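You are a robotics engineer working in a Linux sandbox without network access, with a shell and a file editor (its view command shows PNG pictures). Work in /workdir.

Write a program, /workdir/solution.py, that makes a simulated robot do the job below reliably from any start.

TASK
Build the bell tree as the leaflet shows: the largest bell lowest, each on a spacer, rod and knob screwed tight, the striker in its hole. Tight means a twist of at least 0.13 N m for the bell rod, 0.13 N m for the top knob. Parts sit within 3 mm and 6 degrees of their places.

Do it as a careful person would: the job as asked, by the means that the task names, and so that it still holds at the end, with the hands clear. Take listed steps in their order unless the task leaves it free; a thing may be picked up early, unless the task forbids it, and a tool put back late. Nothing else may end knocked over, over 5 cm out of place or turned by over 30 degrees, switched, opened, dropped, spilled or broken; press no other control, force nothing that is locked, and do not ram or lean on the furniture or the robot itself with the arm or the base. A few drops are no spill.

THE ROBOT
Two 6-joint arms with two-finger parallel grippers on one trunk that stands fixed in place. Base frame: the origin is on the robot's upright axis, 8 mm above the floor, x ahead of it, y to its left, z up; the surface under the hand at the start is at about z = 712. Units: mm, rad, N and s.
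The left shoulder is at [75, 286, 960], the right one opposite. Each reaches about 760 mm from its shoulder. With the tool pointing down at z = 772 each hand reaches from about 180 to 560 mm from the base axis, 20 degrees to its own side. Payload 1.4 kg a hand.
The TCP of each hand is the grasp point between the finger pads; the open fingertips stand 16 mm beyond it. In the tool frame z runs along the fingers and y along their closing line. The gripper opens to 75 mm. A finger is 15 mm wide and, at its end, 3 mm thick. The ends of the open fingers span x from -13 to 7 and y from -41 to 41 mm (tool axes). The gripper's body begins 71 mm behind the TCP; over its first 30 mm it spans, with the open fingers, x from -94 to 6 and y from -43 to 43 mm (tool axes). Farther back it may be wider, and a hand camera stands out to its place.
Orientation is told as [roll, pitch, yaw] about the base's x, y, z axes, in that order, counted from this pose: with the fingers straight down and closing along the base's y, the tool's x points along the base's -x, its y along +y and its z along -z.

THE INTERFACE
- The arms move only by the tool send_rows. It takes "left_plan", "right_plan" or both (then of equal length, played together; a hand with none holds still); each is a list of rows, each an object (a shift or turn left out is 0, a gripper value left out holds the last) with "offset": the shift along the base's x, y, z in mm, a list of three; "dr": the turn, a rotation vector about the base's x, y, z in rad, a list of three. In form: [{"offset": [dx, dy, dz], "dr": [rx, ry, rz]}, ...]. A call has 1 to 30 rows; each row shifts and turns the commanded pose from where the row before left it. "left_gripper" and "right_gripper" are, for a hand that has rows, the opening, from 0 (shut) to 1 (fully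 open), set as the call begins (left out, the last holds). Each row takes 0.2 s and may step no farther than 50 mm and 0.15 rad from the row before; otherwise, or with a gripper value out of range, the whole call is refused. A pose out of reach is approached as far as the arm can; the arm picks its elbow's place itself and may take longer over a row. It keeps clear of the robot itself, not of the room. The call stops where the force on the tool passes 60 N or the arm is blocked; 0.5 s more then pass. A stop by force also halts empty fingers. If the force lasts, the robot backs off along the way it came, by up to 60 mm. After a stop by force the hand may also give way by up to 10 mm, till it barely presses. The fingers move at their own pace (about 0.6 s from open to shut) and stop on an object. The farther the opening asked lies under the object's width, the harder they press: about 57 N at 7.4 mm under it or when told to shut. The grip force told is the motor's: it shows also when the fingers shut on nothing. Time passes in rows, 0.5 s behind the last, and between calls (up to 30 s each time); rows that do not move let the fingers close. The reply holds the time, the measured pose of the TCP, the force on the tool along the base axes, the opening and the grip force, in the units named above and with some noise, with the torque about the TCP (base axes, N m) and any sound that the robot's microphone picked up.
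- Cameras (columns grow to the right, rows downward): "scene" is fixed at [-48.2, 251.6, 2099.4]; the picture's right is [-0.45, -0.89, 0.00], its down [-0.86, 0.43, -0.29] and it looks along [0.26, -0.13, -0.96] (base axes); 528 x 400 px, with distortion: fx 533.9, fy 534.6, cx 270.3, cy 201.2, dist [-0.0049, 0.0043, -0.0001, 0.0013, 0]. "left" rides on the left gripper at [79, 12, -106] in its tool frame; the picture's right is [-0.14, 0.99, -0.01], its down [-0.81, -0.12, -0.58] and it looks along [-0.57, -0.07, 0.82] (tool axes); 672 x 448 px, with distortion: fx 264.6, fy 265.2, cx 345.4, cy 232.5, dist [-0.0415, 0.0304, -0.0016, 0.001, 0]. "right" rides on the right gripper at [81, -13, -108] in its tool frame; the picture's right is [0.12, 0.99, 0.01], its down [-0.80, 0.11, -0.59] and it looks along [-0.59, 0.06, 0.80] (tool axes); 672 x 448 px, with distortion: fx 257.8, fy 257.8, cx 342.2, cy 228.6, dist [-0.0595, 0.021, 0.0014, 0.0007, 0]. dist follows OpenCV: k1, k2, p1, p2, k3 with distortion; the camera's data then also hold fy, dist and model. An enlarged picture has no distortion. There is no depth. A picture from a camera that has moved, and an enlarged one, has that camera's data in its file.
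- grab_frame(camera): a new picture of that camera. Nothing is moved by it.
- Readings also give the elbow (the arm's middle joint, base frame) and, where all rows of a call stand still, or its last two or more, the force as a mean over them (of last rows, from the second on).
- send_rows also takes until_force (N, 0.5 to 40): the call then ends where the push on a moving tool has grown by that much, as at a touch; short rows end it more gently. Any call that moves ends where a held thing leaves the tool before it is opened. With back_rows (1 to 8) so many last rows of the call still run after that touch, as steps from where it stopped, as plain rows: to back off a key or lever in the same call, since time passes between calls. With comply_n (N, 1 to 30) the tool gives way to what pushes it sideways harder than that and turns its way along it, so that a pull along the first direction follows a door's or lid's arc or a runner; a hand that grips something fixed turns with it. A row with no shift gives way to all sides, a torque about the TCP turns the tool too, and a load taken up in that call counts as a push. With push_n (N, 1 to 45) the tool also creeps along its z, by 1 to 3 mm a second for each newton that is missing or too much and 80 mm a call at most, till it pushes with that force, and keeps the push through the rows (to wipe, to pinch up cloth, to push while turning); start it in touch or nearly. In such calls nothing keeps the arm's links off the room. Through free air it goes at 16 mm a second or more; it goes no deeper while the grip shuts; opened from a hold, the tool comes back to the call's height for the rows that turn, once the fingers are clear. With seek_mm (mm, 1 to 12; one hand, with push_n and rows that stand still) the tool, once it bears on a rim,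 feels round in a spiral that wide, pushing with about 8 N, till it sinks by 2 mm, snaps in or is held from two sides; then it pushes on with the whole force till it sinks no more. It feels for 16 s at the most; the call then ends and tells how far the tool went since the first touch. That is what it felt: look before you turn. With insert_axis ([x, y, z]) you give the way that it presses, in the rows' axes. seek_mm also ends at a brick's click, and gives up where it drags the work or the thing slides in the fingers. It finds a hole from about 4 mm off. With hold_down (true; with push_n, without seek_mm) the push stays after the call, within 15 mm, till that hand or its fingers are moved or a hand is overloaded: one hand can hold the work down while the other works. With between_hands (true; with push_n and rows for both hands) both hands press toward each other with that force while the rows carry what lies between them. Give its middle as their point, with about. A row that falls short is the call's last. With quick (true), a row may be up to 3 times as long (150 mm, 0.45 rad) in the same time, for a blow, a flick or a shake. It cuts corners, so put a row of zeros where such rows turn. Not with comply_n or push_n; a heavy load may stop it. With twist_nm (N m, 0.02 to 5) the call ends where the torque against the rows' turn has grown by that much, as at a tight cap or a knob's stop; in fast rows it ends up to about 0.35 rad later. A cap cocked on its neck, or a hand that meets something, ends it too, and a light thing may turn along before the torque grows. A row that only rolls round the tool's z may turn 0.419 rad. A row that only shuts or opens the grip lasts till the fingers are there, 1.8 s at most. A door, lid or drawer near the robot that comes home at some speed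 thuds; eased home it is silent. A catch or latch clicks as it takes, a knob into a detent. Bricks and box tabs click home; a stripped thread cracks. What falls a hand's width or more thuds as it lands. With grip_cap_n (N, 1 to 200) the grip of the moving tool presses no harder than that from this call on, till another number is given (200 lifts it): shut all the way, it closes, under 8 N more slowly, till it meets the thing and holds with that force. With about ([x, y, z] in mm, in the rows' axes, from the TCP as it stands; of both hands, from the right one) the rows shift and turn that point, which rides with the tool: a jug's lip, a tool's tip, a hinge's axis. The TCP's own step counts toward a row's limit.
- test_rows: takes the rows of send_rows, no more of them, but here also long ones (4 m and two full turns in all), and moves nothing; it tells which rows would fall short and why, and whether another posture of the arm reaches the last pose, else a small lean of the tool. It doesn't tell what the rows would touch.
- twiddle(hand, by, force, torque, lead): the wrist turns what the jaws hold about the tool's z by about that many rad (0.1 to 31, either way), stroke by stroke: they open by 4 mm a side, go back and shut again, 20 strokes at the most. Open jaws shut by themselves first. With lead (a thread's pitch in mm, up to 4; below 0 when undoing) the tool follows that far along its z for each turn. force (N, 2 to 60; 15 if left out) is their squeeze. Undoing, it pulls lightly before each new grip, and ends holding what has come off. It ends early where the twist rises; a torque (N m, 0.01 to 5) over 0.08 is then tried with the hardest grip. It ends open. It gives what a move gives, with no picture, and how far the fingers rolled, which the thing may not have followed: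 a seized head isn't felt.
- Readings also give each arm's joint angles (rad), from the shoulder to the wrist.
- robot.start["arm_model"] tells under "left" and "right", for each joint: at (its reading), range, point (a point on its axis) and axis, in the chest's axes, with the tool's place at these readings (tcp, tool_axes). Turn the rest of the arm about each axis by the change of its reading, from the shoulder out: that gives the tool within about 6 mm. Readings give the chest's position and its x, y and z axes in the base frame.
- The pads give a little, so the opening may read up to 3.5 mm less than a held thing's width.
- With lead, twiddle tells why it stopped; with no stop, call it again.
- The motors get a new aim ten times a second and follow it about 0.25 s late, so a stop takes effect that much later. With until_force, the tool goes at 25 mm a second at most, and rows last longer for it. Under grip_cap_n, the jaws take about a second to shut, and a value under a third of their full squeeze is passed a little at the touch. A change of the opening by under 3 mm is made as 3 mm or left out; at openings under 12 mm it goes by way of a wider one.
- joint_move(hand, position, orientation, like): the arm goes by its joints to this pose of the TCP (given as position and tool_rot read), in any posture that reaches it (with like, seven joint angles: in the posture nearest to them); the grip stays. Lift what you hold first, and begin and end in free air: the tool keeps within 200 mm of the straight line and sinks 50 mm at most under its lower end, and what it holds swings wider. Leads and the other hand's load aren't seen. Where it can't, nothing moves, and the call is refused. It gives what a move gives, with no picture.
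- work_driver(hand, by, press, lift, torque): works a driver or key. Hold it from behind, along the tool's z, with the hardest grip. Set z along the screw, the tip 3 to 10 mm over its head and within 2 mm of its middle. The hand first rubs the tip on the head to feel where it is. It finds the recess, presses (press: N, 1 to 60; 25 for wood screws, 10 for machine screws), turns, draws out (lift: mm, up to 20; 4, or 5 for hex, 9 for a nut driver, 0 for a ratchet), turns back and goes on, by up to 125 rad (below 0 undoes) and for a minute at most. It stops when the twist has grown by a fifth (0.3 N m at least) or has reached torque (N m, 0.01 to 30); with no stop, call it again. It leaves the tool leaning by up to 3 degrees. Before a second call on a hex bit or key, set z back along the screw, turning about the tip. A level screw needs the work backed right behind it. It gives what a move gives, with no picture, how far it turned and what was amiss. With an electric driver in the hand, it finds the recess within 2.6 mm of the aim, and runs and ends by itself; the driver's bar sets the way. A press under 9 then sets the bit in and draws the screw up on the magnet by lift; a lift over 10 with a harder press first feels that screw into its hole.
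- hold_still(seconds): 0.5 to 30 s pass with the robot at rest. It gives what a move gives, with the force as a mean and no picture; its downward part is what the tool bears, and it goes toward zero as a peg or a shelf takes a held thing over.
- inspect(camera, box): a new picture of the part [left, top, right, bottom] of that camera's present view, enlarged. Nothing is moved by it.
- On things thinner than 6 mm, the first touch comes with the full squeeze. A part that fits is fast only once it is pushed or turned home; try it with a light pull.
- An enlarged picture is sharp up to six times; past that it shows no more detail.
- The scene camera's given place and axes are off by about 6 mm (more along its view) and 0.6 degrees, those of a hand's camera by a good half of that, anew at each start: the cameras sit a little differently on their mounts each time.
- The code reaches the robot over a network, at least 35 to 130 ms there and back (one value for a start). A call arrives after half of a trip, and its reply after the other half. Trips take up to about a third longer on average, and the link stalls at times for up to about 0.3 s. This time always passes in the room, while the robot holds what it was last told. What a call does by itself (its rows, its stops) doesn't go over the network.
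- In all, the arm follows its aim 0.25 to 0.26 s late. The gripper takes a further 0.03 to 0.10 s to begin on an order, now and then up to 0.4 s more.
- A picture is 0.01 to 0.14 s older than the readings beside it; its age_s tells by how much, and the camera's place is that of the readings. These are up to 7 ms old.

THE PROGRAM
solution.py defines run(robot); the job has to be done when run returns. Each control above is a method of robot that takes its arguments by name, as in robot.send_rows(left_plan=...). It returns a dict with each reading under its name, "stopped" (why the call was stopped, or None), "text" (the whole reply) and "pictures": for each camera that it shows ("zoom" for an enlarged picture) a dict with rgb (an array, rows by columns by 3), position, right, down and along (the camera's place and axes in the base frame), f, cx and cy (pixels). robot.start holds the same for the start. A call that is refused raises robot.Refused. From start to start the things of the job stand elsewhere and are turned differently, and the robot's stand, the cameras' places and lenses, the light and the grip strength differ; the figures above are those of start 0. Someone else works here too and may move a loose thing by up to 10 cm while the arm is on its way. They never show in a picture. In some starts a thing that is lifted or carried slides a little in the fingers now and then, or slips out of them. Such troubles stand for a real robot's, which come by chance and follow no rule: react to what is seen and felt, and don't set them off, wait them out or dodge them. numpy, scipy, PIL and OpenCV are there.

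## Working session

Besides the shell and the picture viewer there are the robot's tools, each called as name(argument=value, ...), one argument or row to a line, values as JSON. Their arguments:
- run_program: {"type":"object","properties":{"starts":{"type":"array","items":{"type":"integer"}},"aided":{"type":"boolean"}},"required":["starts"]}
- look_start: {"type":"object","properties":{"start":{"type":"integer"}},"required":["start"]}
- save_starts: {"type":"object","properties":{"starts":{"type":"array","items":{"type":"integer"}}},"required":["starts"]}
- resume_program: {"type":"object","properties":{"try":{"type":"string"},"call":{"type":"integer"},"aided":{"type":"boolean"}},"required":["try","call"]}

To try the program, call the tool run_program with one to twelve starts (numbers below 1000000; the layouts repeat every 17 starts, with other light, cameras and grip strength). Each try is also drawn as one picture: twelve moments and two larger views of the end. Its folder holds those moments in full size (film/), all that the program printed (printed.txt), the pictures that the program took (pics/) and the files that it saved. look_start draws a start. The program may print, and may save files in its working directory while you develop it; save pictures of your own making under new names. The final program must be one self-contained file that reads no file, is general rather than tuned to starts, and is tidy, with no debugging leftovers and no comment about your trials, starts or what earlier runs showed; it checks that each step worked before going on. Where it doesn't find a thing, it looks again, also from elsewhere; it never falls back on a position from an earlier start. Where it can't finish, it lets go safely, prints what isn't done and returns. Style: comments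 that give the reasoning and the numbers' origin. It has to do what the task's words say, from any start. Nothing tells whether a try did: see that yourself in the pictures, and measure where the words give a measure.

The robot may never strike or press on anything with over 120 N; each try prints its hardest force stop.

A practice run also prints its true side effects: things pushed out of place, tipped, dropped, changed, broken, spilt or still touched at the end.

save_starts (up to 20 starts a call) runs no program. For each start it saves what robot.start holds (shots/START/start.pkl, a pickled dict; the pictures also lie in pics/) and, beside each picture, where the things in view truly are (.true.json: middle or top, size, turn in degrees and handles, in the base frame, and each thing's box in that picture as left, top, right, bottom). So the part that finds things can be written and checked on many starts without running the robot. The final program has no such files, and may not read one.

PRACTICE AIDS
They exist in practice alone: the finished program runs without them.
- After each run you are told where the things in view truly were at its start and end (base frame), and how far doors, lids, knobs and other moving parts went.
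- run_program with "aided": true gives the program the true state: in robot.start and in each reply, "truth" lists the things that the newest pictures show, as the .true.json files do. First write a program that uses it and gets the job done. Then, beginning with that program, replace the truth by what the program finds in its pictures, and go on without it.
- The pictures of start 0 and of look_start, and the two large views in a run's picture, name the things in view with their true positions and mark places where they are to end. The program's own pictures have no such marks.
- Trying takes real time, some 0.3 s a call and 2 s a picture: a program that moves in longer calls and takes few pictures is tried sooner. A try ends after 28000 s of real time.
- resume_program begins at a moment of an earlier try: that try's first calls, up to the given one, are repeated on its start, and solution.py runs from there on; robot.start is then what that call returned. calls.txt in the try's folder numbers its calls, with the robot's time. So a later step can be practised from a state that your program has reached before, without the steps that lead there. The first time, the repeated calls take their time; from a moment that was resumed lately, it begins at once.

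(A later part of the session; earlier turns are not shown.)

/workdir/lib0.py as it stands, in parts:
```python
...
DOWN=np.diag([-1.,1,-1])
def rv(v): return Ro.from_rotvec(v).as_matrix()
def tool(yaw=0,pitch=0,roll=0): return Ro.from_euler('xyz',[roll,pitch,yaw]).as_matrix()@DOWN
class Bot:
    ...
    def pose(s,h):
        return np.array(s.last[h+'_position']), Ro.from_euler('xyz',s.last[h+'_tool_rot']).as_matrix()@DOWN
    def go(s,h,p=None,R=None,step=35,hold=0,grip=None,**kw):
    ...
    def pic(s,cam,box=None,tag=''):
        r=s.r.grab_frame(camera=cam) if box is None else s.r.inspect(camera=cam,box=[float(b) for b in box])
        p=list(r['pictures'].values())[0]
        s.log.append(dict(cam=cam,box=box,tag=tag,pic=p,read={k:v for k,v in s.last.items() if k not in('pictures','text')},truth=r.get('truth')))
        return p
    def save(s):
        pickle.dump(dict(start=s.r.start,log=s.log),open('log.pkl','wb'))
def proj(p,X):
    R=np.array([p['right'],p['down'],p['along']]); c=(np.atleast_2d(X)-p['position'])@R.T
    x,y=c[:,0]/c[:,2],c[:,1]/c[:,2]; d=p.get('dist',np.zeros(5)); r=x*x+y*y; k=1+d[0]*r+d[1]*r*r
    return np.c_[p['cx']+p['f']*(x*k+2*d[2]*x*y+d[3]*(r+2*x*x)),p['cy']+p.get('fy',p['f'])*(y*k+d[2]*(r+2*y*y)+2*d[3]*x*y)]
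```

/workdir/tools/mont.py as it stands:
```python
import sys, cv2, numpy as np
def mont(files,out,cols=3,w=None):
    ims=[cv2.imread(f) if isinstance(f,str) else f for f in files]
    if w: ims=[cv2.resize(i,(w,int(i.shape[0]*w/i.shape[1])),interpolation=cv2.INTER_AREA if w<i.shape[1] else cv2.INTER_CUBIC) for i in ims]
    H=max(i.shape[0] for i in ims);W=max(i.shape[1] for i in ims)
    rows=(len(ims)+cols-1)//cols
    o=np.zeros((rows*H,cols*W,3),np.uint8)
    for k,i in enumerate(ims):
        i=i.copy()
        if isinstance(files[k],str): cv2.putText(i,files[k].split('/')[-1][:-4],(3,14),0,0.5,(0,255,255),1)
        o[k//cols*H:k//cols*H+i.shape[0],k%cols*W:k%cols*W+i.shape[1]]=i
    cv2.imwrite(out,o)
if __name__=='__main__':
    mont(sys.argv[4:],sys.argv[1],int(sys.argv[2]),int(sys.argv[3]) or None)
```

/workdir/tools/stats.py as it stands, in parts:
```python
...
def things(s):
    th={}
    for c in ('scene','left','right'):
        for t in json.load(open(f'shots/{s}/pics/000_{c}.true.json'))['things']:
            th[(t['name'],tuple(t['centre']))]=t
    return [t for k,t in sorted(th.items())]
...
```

run_program(
  starts=[13],
  aided=true,
)

```text
start 13: the program ran to its end; ended at 74 s after 100 calls; force stops 0; side effects: none; picture: runs/006_start13/film.png
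truly, at the start (base frame, mm): red banded bell middle [448.0, 248.0, 747.0], turned -92.0 degrees; wooden spacer middle [266.0, -353.0, 748.0], turned -98.0 degrees; orange banded bell middle [271.0, -32.0, 747.0], turned 124.0 degrees; wooden spacer middle [304.0, -185.0, 748.0], turned -86.0 degrees; yellow banded bell middle [528.0, 398.0, 741.0], turned -16.0 degrees; wooden spacer middle [336.0, -134.0, 748.0], turned 132.0 degrees; green banded bell middle [414.0, 400.0, 742.0], turned -154.0 degrees; wooden spacer middle [301.0, -104.0, 748.0], turned -93.0 degrees; teal banded bell middle [593.0, -56.0, 740.0], turned -161.0 degrees; wooden spacer middle [539.0, -247.0, 748.0], turned -145.0 degrees; blue banded bell middle [386.0, 73.0, 747.0], turned -127.0 degrees; wooden spacer middle [488.0, -257.0, 748.0], turned 67.0 degrees; purple banded bell middle [631.0, 275.0, 734.0], turned -132.0 degrees; bell striker middle [517.0, -329.0, 806.0], turned -92.0 degrees; bell rod middle [496.0, -217.0, 836.0], turned 78.0 degrees; top knob middle [312.0, 64.0, 749.0], turned 105.0 degrees
truly, at the end (base frame, mm): wooden spacer middle [458.0, -358.0, 748.0], turned -11.0 degrees; red banded bell middle [448.0, 248.0, 747.0], turned -92.0 degrees; wooden spacer middle [266.0, -353.0, 748.0], turned -98.0 degrees; orange banded bell middle [271.0, -32.0, 747.0], turned 124.0 degrees; wooden spacer middle [304.0, -185.0, 748.0], turned -86.0 degrees; yellow banded bell middle [528.0, 398.0, 741.0], turned -16.0 degrees; wooden spacer middle [336.0, -134.0, 748.0], turned 132.0 degrees; green banded bell middle [414.0, 400.0, 742.0], turned -154.0 degrees; wooden spacer middle [301.0, -104.0, 748.0], turned -93.0 degrees; teal banded bell middle [593.0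, -56.0, 740.0], turned -161.0 degrees; wooden spacer middle [539.0, -247.0, 748.0], turned -145.0 degrees; blue banded bell middle [386.0, 73.0, 747.0], turned -127.0 degrees; wooden spacer middle [488.0, -257.0, 748.0], turned 67.0 degrees; purple banded bell middle [631.0, 275.0, 734.0], turned -132.0 degrees; bell striker middle [517.0, -329.0, 806.0], turned -92.0 degrees; bell rod middle [496.0, -217.0, 836.0], turned 78.0 degrees
9] 39.2
2 [330. -20. 963.] [330.1 -20.1 961.9] [ 0.08  0.08 -0.06] [0.0, -0.7, -0.5] 39.9
2 [330.  -20.  962.5] [329.9 -20.  961.9] [ 0.08  0.08 -0.06] [-0.8, 0.8, -0.2] 40.6
2 [330. -20. 962.] [329.9 -20.  962. ] [ 0.08  0.08 -0.06] [-0.1, -0.2, -0.1] 41.4
2 [330.  -20.  961.5] [330.  -19.7 961.8] [ 0.08  0.08 -0.06] [-0.4, 0.8, 0.5] 42.1
2 [330. -20. 961.] [330.  -19.7 961.8] [ 0.08  0.08 -0.06] [0.8, 0.2, 0.0] 42.9
2 [330.  -20.  960.5] [329.8 -20.4 959.7] [-0.04  0.2  -0.06] [1.3, 0.4, 0.3] 43.6
2 [330. -20. 960.] [329.8 -20.4 959.8] [-0.04  0.2  -0.17] [3.2, 2.8, 0.8] 44.4
2 [330.  -20.  959.5] [329.4 -20.1 959.6] [-0.04  0.2  -0.06] [1.0, -0.1, 0.6] 45.1
2 [330. -20. 959.] [330.1 -20.  959.3] [ 0.04  0.12 -0.17] [0.1, 0.5, 0.4] 45.8
2 [330.  -20.  958.5] [329.8 -19.9 958.7] [ 0.04  0.12 -0.06] [0.9, 0.5, 0.5] 46.6
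2 [330. -20. 958.] [329.5 -20.  957.9] [-0.04  0.2  -0.06] [1.0, 1.3, 0.3] 47.3
2 [330.  -20.  958.5] [329.5 -20.  957.9] [-0.04  0.2  -0.06] [1.4, 0.6, 1.1] 48.1
2 [330. -20. 959.] [329.5 -20.  957.9] [-0.04  0.2  -0.06] [1.0, 1.0, -0.4] 48.8
2 [330.  -20.  959.5] [329.1 -19.4 958.6] [-0.    0.16  0.06] [3.3, 4.2, 1.1] 49.8
2 [330. -20. 960.] [329.4 -20.1 958.3] [-0.04  0.2  -0.  ] [-0.3, -0.2, 0.0] 50.5
time 28.54686188697815
['stopped', 'text', 'taken', 'truth', 'pictures']
time 0.5295524597167969
['stopped', 'text', '5.89 times; it has an f, cx and cy of its own', 'truth', 'pictures'] 5.89 times; it has an f, cx and cy of its own
time 0.3658580780029297
at [420, -30, 820] (array([-3.5,  0.3,  2.3]), array([0.03, 0.16, 0.46])) [0.644, 1.004, 0.0, 0.965, 1.175, 1.569, 0.037]
at [304, -185, 800] (array([ 1.3,  1.3, -0.3]), array([-0.11, -0.04, -0.23])) [0.438, 0.4, 0.0, 2.114, 0.628, 1.573, 0.04]
at [420, -230, 800] (array([-0.9,  1.3,  0.5]), array([ 0.  , -0.  , -0.17])) [0.195, 0.529, 0.0, 1.885, 0.527, 1.569, -0.002]
at [490, -217, 980] (array([-53.1,  -6.7,   2.4]), array([-0.15, -0.15, -0.06])) [0.201, 0.658, 0.0, 0.937, 1.545, 1.574, 0.002]
at [448, 248, 810] (array([-2.5,  0.9,  1.3]), array([ 0.  ,  0.  , -0.29])) [0.129, 0.757, 0.0, 1.463, 0.922, 1.571, 0.024]
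at [414, 400, 810] (array([-0.8, -0.2, -1. ]), array([ 0.06,  0.2 , -0.  ])) [-0.278, 0.688, 0.0, 1.597, 0.86, 1.573, 0.023]
at [312, 64, 810] (array([-1.3, -0.4,  0.8]), array([-0.2 , -0.06, -0.  ])) [0.749, 0.602, 0.0, 1.735, 0.801, 1.569, 0.049]
at [400, -30, 1000] (array([-0.5,  1.2,  1.2]), array([-0.04, -0.14,  0.41])) [0.738, 0.407, 0.0, 1.316, 0.833, 1.428, -0.213]
```

```bash
cd /workdir; head -50 runs/006_start13/printed.txt; ls runs/006_start13 runs/006_start13/pics/*.png | tr '\n' ' '; python3 tools/mont.py my/m.png 3 600 $(ls runs/006_start13/pics/*zoom*.png | tail -n +2)
```

```text
(array([ 0.9, -0.5, -0.7]), array([-0.  ,  0.17,  0.  ]))
(array([-0.6, -0.2,  1.5]), array([ 0.16,  0.  , -0.46]))
zero (array([-0.7,  0.4,  1.2]), array([ 0.2 , -0.04, -0.23]))
zero (array([-0.7,  0.4,  1.2]), array([ 0.2 , -0.04, -0.23]))
zero (array([-0.7,  0.4,  1.2]), array([ 0.2 , -0.04, -0.23]))
0 [330.5 -20.  960. ] [329.7 -19.7 961.1] [ 0.2  -0.04 -0.23] [-0.8, -1.2, -0.9] 6.2
0 [331. -20. 960.] [330.  -20.  961.2] [ 0.2  -0.04 -0.23] [-1.6, -1.0, -0.9] 6.9
0 [331.5 -20.  960. ] [331.1 -19.3 961.2] [ 0.2  -0.04 -0.23] [-3.4, -3.7, -2.6] 7.7
0 [332. -20. 960.] [331.4 -19.2 961.3] [ 0.29 -0.12 -0.23] [-0.8, -0.7, 0.0] 8.4
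0 [332.5 -20.  960. ] [331.4 -19.2 961.3] [ 0.29 -0.12 -0.23] [-1.5, -1.0, -0.6] 9.1
0 [333. -20. 960.] [331.5 -19.3 961.3] [ 0.29 -0.12 -0.11] [-0.4, -1.3, -0.4] 9.9
0 [332.5 -20.  960. ] [331.5 -19.3 961.3] [ 0.29 -0.12 -0.11] [0.0, -0.7, -0.2] 10.6
0 [332. -20. 960.] [331.5 -19.3 961.3] [ 0.29 -0.12 -0.11] [-0.8, -0.4, -0.6] 11.4
0 [331.5 -20.  960. ] [331.3 -19.3 961.3] [ 0.29 -0.12 -0.11] [1.2, 0.7, 0.4] 12.1
0 [331. -20. 960.] [331.  -19.4 961. ] [ 0.24 -0.08 -0.11] [-0.3, 0.4, -0.4] 12.8
0 [330.5 -20.  960. ] [329.6 -20.2 958.9] [-0.    0.16 -0.06] [1.3, 1.5, 0.4] 13.6
0 [330. -20. 960.] [329.6 -20.1 958.8] [-0.    0.16 -0.06] [-1.5, 0.0, -0.5] 14.3
0 [329.5 -20.  960. ] [329.5 -20.1 958.9] [-0.    0.16 -0.06] [0.1, 0.7, -0.6] 15.1
0 [329. -20. 960.] [329.5 -20.1 958.8] [-0.    0.16 -0.06] [0.1, 1.3, 0.4] 15.8
0 [328.5 -20.  960. ] [329.1 -19.9 959.1] [-0.    0.16 -0.06] [1.6, 0.7, -0.9] 16.6
0 [328. -20. 960.] [329.1 -19.9 959.1] [-0.    0.16 -0.06] [0.6, 0.7, 0.1] 17.3
0 [328.5 -20.  960. ] [328.8 -20.1 958.2] [-0.17  0.24 -0.06] [0.2, -0.6, -0.8] 18.0
0 [329. -20. 960.] [328.8 -20.  958.3] [-0.17  0.24 -0.06] [0.5, 1.1, -1.5] 18.9
0 [329.5 -20.  960. ] [329.2 -20.4 958.2] [-0.17  0.24 -0.11] [-0.5, 0.2, -1.0] 19.7
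0 [330. -20. 960.] [329.2 -20.4 958.3] [-0.17  0.24 -0.11] [-0.5, 0.2, -1.2] 20.4
1 [330.  -19.5 960. ] [329.9 -19.8 959.4] [ 0.08  0.08 -0.17] [-0.3, -0.8, 0.0] 21.2
1 [330. -19. 960.] [329.9 -19.  960.5] [ 0.24 -0.08 -0.06] [-0.8, -1.3, 0.1] 21.9
1 [330.  -18.5 960. ] [329.9 -19.  960.5] [ 0.24 -0.08 -0.06] [-0.6, -0.8, -1.2] 22.6
1 [330. -18. 960.] [330.5 -18.1 961.2] [ 0.29 -0.12 -0.06] [-0.2, -1.3, -0.5] 23.4
1 [330.  -17.5 960. ] [330.5 -18.1 961.2] [ 0.29 -0.12 -0.06] [-0.6, -1.2, -0.4] 24.1
1 [330. -17. 960.] [331.  -17.5 961.1] [ 0.29 -0.12 -0.06] [-0.3, -0.9, -1.2] 24.9
1 [330.  -17.5 960. ] [331.  -17.4 961.2] [ 0.29 -0.12 -0.06] [0.5, 0.1, 0.3] 25.6
1 [330. -18. 960.] [331.  -17.5 961.1] [ 0.29 -0.12 -0.06] [-0.1, 0.2, 0.3] 26.4
1 [330.  -18.5 960. ] [330.4 -18.5 959.9] [ 0.16  0.   -0.06] [0.8, 0.5, 0.2] 27.1
1 [330. -19. 960.] [330.4 -18.5 959.8] [ 0.08  0.08 -0.06] [0.3, 0.4, -0.2] 27.8
1 [330.  -19.5 960. ] [330.4 -18.9 959.1] [ 0.04  0.12 -0.17] [1.1, 1.1, 0.8] 28.6
1 [330. -20. 960.] [330.4 -18.9 959.1] [ 0.04  0.12 -0.17] [0.8, 0.8, 0.7] 29.3
1 [330.  -20.5 960. ] [330.1 -19.9 958.6] [-0.12  0.2  -0.11] [1.4, 1.6, -0.1] 30.1
1 [330. -21. 960.] [329.6 -20.6 958.6] [-0.17  0.24 -0.11] [1.6, 1.7, 0.5] 30.8
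1 [330.  -21.5 960. ] [329.6 -20.6 958.6] [-0.17  0.24 -0.11] [0.7, 0.5, 0.7] 31.6
1 [330. -22. 960.] [329.9 -21.1 958.6] [-0.17  0.24 -0.11] [0.7, 1.5, 0.4] 32.3
1 [330.  -21.5 960. ] [329.9 -21.1 958.6] [-0.17  0.24 -0.11] [1.1, 1.3, 0.2] 33.0
1 [330. -21. 960.] [329.6 -20.8 958.6] [-0.17  0.24 -0.06] [1.7, 1.6, 0.1] 33.8
1 [330.  -20.5 960. ] [329.6 -20.8 958.6] [-0.17  0.24 -0.06] [1.0, 1.4, -0.3] 34.5
1 [330. -20. 960.] [329.3 -19.5 959.8] [-0.    0.16  0.06] [4.6, 4.6, 2.5] 35.5
2 [330.  -20.  960.5] [329.8 -20.  959.5] [ 0.04  0.12 -0.06] [0.5, 0.9, 0.1] 36.2
2 [330. -20. 961.] [329.6 -20.2 959.6] [-0.04  0.2  -0.06] [0.5, 0.4, 0.4] 36.9
2 [330.  -20.  961.5] [329.6 -20.1 959.7] [-0.04  0.2  -0.06] [-0.2, 0.8, -0.9] 37.7
2 [330. -20. 962.] [329.6 -20.1 959.7] [-0.04  0.2  -0.06] [0.0, -0.8, 0.1] 38.4
2 [330.  -20.  962.5] [329.3 -20.1 960.4] [-0.04  0.2  -0.06] [-0.5, 0.1, -0.9] 39.2
runs/006_start13/pics/000_left.png runs/006_start13/pics/000_right.png runs/006_start13/pics/000_scene.png runs/006_start13/pics/075_right.png runs/006_start13/pics/076_zoom.png runs/006_start13/pics/078_right.png runs/006_start13/pics/079_zoom.png runs/006_start13/pics/082_right.png runs/006_start13/pics/083_zoom.png runs/006_start13/pics/085_right.png runs/006_start13/pics/086_zoom.png runs/006_start13/pics/087_zoom.png runs/006_start13/pics/090_right.png runs/006_start13/pics/091_zoom.png runs/006_start13/pics/094_right.png runs/006_start13/pics/095_zoom.png runs/006_start13/pics/097_right.png runs/006_start13/pics/098_zoom.png runs/006_start13/pics/100_left.png runs/006_start13/pics/101_zoom.png runs/006_start13/pics/104_left.png runs/006_start13/pics/105_zoom.png runs/006_start13/pics/107_left.png runs/006_start13/pics/108_zoom.png runs/006_start13/pics/112_left.png runs/006_start13/pics/113_zoom.png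  runs/006_start13: calls.txt film film.png log.pkl pics printed.txt solution.py 
```

View /workdir/my/m.png

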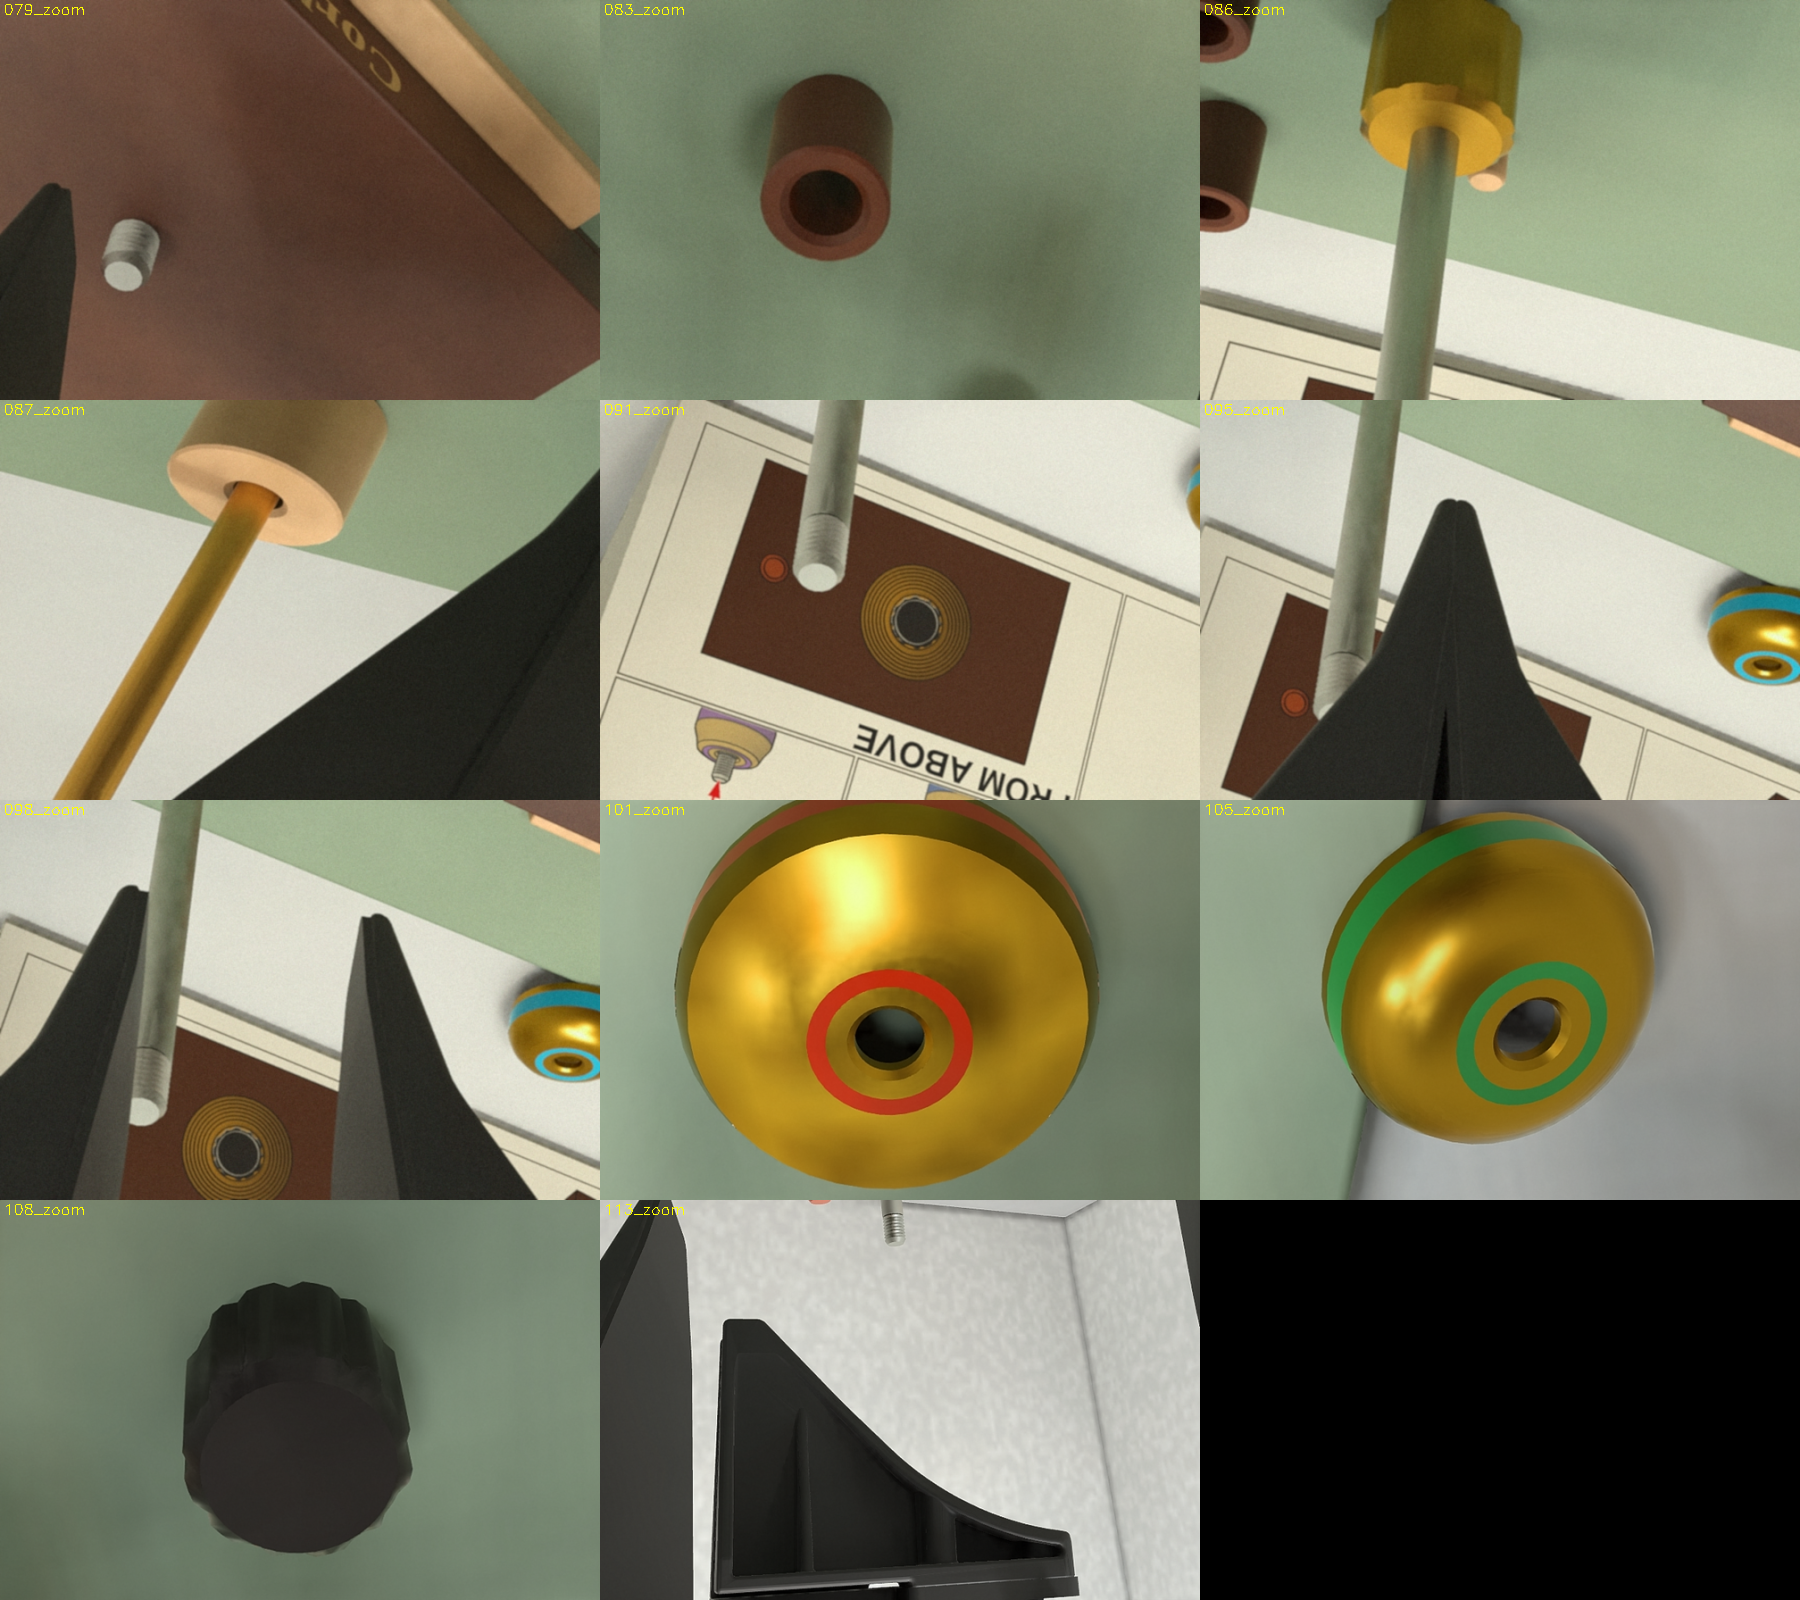

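```bash
cd /workdir; cat >> lib0.py <<'E'
class Kin:
    def __init__(s,start,h):
        m=start['arm_model'][h]; k=[0,1,3,4,5,6]; o=np.array([0,0,round(start['chest position'][2])])
        s.q0=np.array(m['at'])[k]; s.lim=np.array(m['range'])[k]; s.pt=np.array(m['point'])[k]+o
        s.ax=np.array(m['axis'])[k]; s.ax/=np.linalg.norm(s.ax,axis=1)[:,None]; s.tcp=np.array(m['tcp'])+o
        s.R0=Ro.from_matrix(np.array(m['tool_axes']).T).as_matrix()
    def fk(s,q,jac=False):
        R=np.eye(3); t=np.zeros(3); A=[];P=[]
        for i in range(6):
            A.append(R@s.ax[i]); P.append(R@s.pt[i]+t)
            Ri=cv2.Rodrigues(s.ax[i]*(q[i]-s.q0[i]))[0]; t=t+R@(s.pt[i]-Ri@s.pt[i]); R=R@Ri
        p=R@s.tcp+t
        if jac:
            A=np.array(A); return p,R@s.R0,np.vstack([np.cross(A,p-np.array(P)).T,A.T])
        return p,R@s.R0
    def ik(s,p,R,q=None):
        if q is None:
            a=np.arctan2(*(p-s.pt[0])[1::-1]); q=np.array([a*s.ax[0][2],.7,1.3,1,1.57,0])
        q=np.array(q,float)
        for i in range(40):
            p1,R1,J=s.fk(q,True); e=np.r_[p-p1,200*cv2.Rodrigues(R@R1.T)[0].ravel()]; J[3:]*=200
            if np.linalg.norm(e)<.05: return q
            d=np.linalg.solve(J.T@J+50*np.eye(6),J.T@e); q+=d*min(1,.5/np.abs(d).max())
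        return None
    def margin(s,p,R):
        q=s.ik(np.array(p,float),R)
        return -9 if q is None else min((q-s.lim[:,0]).min(),(s.lim[:,1]-q).min())
def ray(p,uv):
    K=np.array([[p['f'],0,p['cx']],[0,p.get('fy',p['f']),p['cy']],[0,0,1]])
    x=cv2.undistortPoints(np.array(uv,float).reshape(-1,1,2),K,np.array(p.get('dist',np.zeros(5)))).reshape(-1,2)
    d=np.c_[x,np.ones(len(x))]@np.array([p['right'],p['down'],p['along']]); return d/np.linalg.norm(d,axis=1)[:,None]
E
cat > tools/reach.py <<'E'
import sys; sys.path[:0]=['.','tools']
from lib0 import *
from stats import things
L=pickle.load(open('runs/006_start13/log.pkl','rb'))
K={h:Kin(L['start'],h) for h in ('left','right')}
for e in L['log']:
    if e['box'] is None:
        h=e['cam']; q=np.delete(e['read'][h+'_joint angles'],2); p,R=K[h].fk(q)
        Rr=Ro.from_euler('xyz',e['read'][h+'_tool_rot']).as_matrix()@DOWN; pr=np.array(e['read'][h+'_position']); c=e['pic']
        print(h,p-pr,np.degrees(Ro.from_matrix(R@Rr.T).as_rotvec()),Rr.T@(c['position']-pr),100*Rr.T@c['along'])
k=K['right']
for z in (740,800,860,900,930,950,970,1000):
    s=f'z {z}: '
    for t,yaw in ((0,0),(0,.8),(0,1.3),(0,1.6),(0,1.9),(5,0),(10,0),(15,0),(20,0),(30,0),(45,0)):
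        ok=[r for r in range(100,800,10) if k.margin([60+r,-300,z],tool(yaw,-np.radians(t)))>0.01]
        s+=f' t{t}y{yaw}:{min(ok)}-{max(ok)}'
    print(s)
for s in range(17):
    th=things(s); z=[t for t in th if t['name']=='bell rod'][0]['foot_top_z'][0]
    out=[]
    for s2 in (s,s+17,s+34):
        p=pickle.load(open(f'shots/{s2}/start.pkl','rb'))['pictures']['scene']; im=p['rgb'].astype(float)
        X,Y=np.meshgrid(np.arange(300,600,2),np.arange(-200,250,2),indexing='ij'); uv=proj(p,np.c_[X.ravel(),Y.ravel(),np.full(X.size,z+18)]).astype('f4').reshape(*X.shape,2)
        o=cv2.remap(p['rgb'],uv,None,cv2.INTER_LINEAR).astype(float); m=(o[...,0]>1.25*o[...,1]+3).astype('u1')
        n,l,st,c=cv2.connectedComponentsWithStats(m)
        if n>1: i=1+st[1:,4].argmax(); out.append((st[i,4],300+2*c[i][1],-200+2*c[i][0]))
    a,x,y=max(out); print(s,a,round(x),round(y),'rR',round(np.hypot(x-60,y+300)),'rL',round(np.hypot(x-60,y-300)),'z',z)
E
python3 tools/reach.py
```

```text
right [ 0.04 -0.17 -0.43] [-0.03  0.01 -0.05] [  80.71   -9.55 -105.16] [-65.26  11.04  74.96]
right [-0.29  0.01  0.07] [-0.02  0.01  0.12] [  81.15   -9.2  -105.08] [-65.04  11.29  75.12]
right [-0.29 -0.19  0.1 ] [ 0.09 -0.02  0.02] [  80.97   -9.67 -105.08] [-65.26  11.25  74.93]
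right [-0.32  0.    0.17] [-0.01  0.02  0.  ] [  80.9    -9.46 -105.13] [-65.15  11.24  75.03]
right [ 0.11 -0.12  0.3 ] [ 0.01 -0.1   0.  ] [  80.81   -9.3  -105.12] [-65.1   11.14  75.08]
right [-0.27  0.08  0.36] [-0.   -0.04  0.  ] [  80.89   -9.18 -105.22] [-65.19  11.14  75.  ]
left [-0.24  0.1   0.01] [0.01 0.02 0.  ] [  81.81    8.17 -106.4 ] [-54.69  -2.83  83.68]
left [ 0.11  0.37 -0.34] [0.01 0.02 0.06] [  81.61    9.14 -106.54] [-54.51  -2.68  83.79]
left [-0.05  0.02 -0.31] [-0.02 -0.02  0.  ] [  81.97    8.54 -106.06] [-54.85  -3.02  83.56]
left [ 0.37  0.19 -0.33] [ 0.03  0.08 -0.05] [  82.09    8.99 -106.37] [-54.52  -2.83  83.78]
z 740:  t0y0:100-490 t0y0.8:100-500 t0y1.3:100-520 t0y1.6:100-530 t0y1.9:120-540 t5y0:100-510 t10y0:110-530 t15y0:130-550 t20y0:150-570 t30y0:190-610 t45y0:250-670
z 800:  t0y0:100-480 t0y0.8:100-490 t0y1.3:100-510 t0y1.6:100-520 t0y1.9:100-540 t5y0:100-500 t10y0:100-520 t15y0:100-540 t20y0:100-570 t30y0:160-610 t45y0:240-670
z 860:  t0y0:100-470 t0y0.8:100-480 t0y1.3:100-500 t0y1.6:100-510 t0y1.9:100-520 t5y0:100-490 t10y0:100-510 t15y0:100-530 t20y0:100-550 t30y0:100-600 t45y0:140-660
z 900:  t0y0:100-450 t0y0.8:100-460 t0y1.3:100-480 t0y1.6:100-490 t0y1.9:100-500 t5y0:100-470 t10y0:100-500 t15y0:100-520 t20y0:100-540 t30y0:100-580 t45y0:120-650
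z 930:  t0y0:100-430 t0y0.8:100-440 t0y1.3:100-460 t0y1.6:100-470 t0y1.9:100-480 t5y0:100-460 t10y0:100-480 t15y0:100-500 t20y0:100-530 t30y0:100-570 t45y0:100-640
z 950:  t0y0:100-410 t0y0.8:100-420 t0y1.3:100-440 t0y1.6:100-450 t0y1.9:100-470 t5y0:100-440 t10y0:100-470 t15y0:100-500 t20y0:100-520 t30y0:100-560 t45y0:100-630
z 970:  t0y0:100-390 t0y0.8:100-400 t0y1.3:100-420 t0y1.6:100-430 t0y1.9:110-450 t5y0:100-420 t10y0:100-460 t15y0:100-480 t20y0:100-510 t30y0:100-550 t45y0:100-630
z 1000:  t0y0:100-350 t0y0.8:110-360 t0y1.3:130-380 t0y1.6:140-390 t0y1.9:150-400 t5y0:100-390 t10y0:100-430 t15y0:100-460 t20y0:100-490 t30y0:100-540 t45y0:100-610
0 444 412 -85 rR 413 rL 522 z 726.0
1 3861 418 123 rR 554 rL 399 z 723.0
2 1959 410 -32 rR 441 rL 483 z 736.0
3 4758 427 -9 rR 468 rL 480 z 741.0
4 2257 447 -29 rR 472 rL 507 z 725.0
5 1491 500 115 rR 605 rL 478 z 735.0
6 4019 466 25 rR 520 rL 491 z 735.0
7 4221 435 23 rR 495 rL 466 z 728.0
8 4931 492 62 rR 563 rL 493 z 728.0
9 3990 461 -28 rR 484 rL 518 z 724.0
10 3778 404 66 rR 502 rL 416 z 735.0
11 1037 435 -40 rR 456 rL 506 z 725.0
12 4863 433 103 rR 549 rL 422 z 732.0
13 4213 471 -45 rR 483 rL 536 z 738.0
14 3744 461 107 rR 572 rL 445 z 736.0
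15 1180 504 3 rR 538 rL 534 z 739.0
16 247 324 43 rR 433 rL 369 z 734.0
```

```bash
cd /workdir; cat lib0.py > solution.py; cat >> solution.py <<'E'
def run(robot):
    b=Bot(robot); rng=np.random.default_rng(1)
    park={'left':[300,480,1000],'right':[250,-480,1020]}
    for h in park:
        p=b.pose(h)[0]; b.go(h,[min(p[0],330),p[1],1000]); b.go(h,park[h])
    for h,sg in (('left',1),('right',-1)):
        K=Kin(robot.start,h); n=0
        while n<36:
            low=h=='left' and n%2
            p=np.array([rng.uniform(300,520),sg*rng.uniform(0,250) if not low else rng.uniform(80,300),rng.uniform(850,950) if low else rng.uniform(1000,1100)])
            if h=='left': p[1]=max(p[1],60)
            yaw=np.arctan2(-50-p[1],750-p[0])+rng.uniform(-.7,.7)
            R=tool(yaw,-rng.uniform(0,.7),rng.uniform(-.3,.3))
            if K.margin(p,R)<.08: continue
            b.go(h,p,R,hold=2); b.pic(h,tag='rand'); n+=1
        p0=np.array([450,sg*80,1020.]); R0=tool(-sg*.5,-.5)
        for k in range(14):
            d=rng.normal(size=3)*(20 if k<7 else 3); w=rng.normal(size=3)*(.15 if k<7 else 0)
            b.go(h,p0+d,rv(w)@R0); b.go(h,p0,R0,hold=2); b.pic(h,tag='rep')
        b.go(h,park[h],tool())
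    b.pic('scene')
    b.save()
E
```

```text
(no output)
```

run_program(
  starts=[13,2],
)

```text
start 13: the program ran to its end; ended at 245 s after 235 calls; force stops 0; side effects: none; picture: runs/007_start13/film.png
truly, at the start (base frame, mm): red banded bell middle [448.0, 248.0, 747.0], turned -92.0 degrees; wooden spacer middle [266.0, -353.0, 748.0], turned -98.0 degrees; orange banded bell middle [271.0, -32.0, 747.0], turned 124.0 degrees; wooden spacer middle [304.0, -185.0, 748.0], turned -86.0 degrees; yellow banded bell middle [528.0, 398.0, 741.0], turned -16.0 degrees; wooden spacer middle [336.0, -134.0, 748.0], turned 132.0 degrees; green banded bell middle [414.0, 400.0, 742.0], turned -154.0 degrees; wooden spacer middle [301.0, -104.0, 748.0], turned -93.0 degrees; teal banded bell middle [593.0, -56.0, 740.0], turned -161.0 degrees; wooden spacer middle [539.0, -247.0, 748.0], turned -145.0 degrees; blue banded bell middle [386.0, 73.0, 747.0], turned -127.0 degrees; wooden spacer middle [488.0, -257.0, 748.0], turned 67.0 degrees; purple banded bell middle [631.0, 275.0, 734.0], turned -132.0 degrees; bell striker middle [517.0, -329.0, 806.0], turned -92.0 degrees; bell rod middle [496.0, -217.0, 836.0], turned 78.0 degrees; top knob middle [312.0, 64.0, 749.0], turned 105.0 degrees
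truly, at the end (base frame, mm): wooden spacer middle [458.0, -358.0, 748.0], turned -11.0 degrees; red banded bell middle [448.0, 248.0, 747.0], turned -92.0 degrees; wooden spacer middle [266.0, -353.0, 748.0], turned -98.0 degrees; orange banded bell middle [271.0, -32.0, 747.0], turned 124.0 degrees; wooden spacer middle [304.0, -185.0, 748.0], turned -86.0 degrees; yellow banded bell middle [528.0, 398.0, 741.0], turned -16.0 degrees; wooden spacer middle [336.0, -134.0, 748.0], turned 132.0 degrees; green banded bell middle [414.0, 400.0, 742.0], turned -154.0 degrees; wooden spacer middle [301.0, -104.0, 748.0], turned -93.0 degrees; teal banded bell middle [593.0, -56.0, 740.0], turned -161.0 degrees; wooden spacer middle [539.0, -247.0, 748.0], turned -145.0 degrees; blue banded bell middle [386.0, 73.0, 747.0], turned -127.0 degrees; wooden spacer middle [488.0, -257.0, 748.0], turned 67.0 degrees; purple banded bell middle [631.0, 275.0, 734.0], turned -132.0 degrees; bell striker middle [517.0, -329.0, 806.0], turned -92.0 degrees; bell rod middle [496.0, -217.0, 836.0], turned 78.0 degrees

start 2: the program ran to its end; ended at 254 s after 235 calls; force stops 0; side effects: none; picture: runs/007_start2/film.png
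truly, at the start (base frame, mm): wooden spacer middle [411.0, -276.0, 745.0], turned -86.0 degrees; red banded bell middle [424.0, 285.0, 745.0], turned -95.0 degrees; wooden spacer middle [473.0, -310.0, 745.0], turned 131.0 degrees; orange banded bell middle [232.0, 127.0, 742.0], turned -162.0 degrees; wooden spacer middle [278.0, -343.0, 745.0], turned 32.0 degrees; yellow banded bell middle [605.0, 309.0, 732.0], turned 117.0 degrees; wooden spacer middle [307.0, -98.0, 745.0], turned 62.0 degrees; green banded bell middle [236.0, -15.0, 745.0], turned -65.0 degrees; wooden spacer middle [450.0, -384.0, 745.0], turned -140.0 degrees; teal banded bell middle [566.0, 98.0, 732.0], turned 49.0 degrees; wooden spacer middle [306.0, -245.0, 745.0], turned -68.0 degrees; blue banded bell middle [394.0, 373.0, 745.0], turned -95.0 degrees; wooden spacer middle [240.0, -188.0, 745.0], turned 41.0 degrees; purple banded bell middle [524.0, 39.0, 745.0], turned 72.0 degrees; bell striker middle [464.0, -274.0, 802.0], turned -95.0 degrees; bell rod middle [449.0, -152.0, 831.0], turned 16.0 degrees
truly, at the end (base frame, mm): wooden spacer middle [411.0, -276.0, 745.0], turned -86.0 degrees; red banded bell middle [424.0, 285.0, 745.0], turned -95.0 degrees; wooden spacer middle [473.0, -310.0, 745.0], turned 131.0 degrees; orange banded bell middle [232.0, 127.0, 742.0], turned -162.0 degrees; wooden spacer middle [278.0, -343.0, 745.0], turned 32.0 degrees; yellow banded bell middle [605.0, 309.0, 732.0], turned 117.0 degrees; wooden spacer middle [307.0, -98.0, 745.0], turned 62.0 degrees; green banded bell middle [236.0, -15.0, 745.0], turned -65.0 degrees; wooden spacer middle [450.0, -384.0, 745.0], turned -140.0 degrees; teal banded bell middle [566.0, 98.0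, 732.0], turned 49.0 degrees; wooden spacer middle [306.0, -245.0, 745.0], turned -68.0 degrees; blue banded bell middle [394.0, 373.0, 745.0], turned -95.0 degrees; wooden spacer middle [240.0, -188.0, 745.0], turned 41.0 degrees; purple banded bell middle [524.0, 39.0, 745.0], turned 72.0 degrees; bell striker middle [464.0, -274.0, 802.0], turned -95.0 degrees; bell rod middle [449.0, -152.0, 831.0], turned 16.0 degrees
```

```bash
cd /workdir; ls runs; d=$(ls -d runs/*start13 | tail -1); python3 tools/mont.py my/m.png 3 560 $(ls $d/pics/*t.png | awk 'NR%11==5')
```

```text
002_start1
003_start3
006_start13
007_start13
007_start2
```

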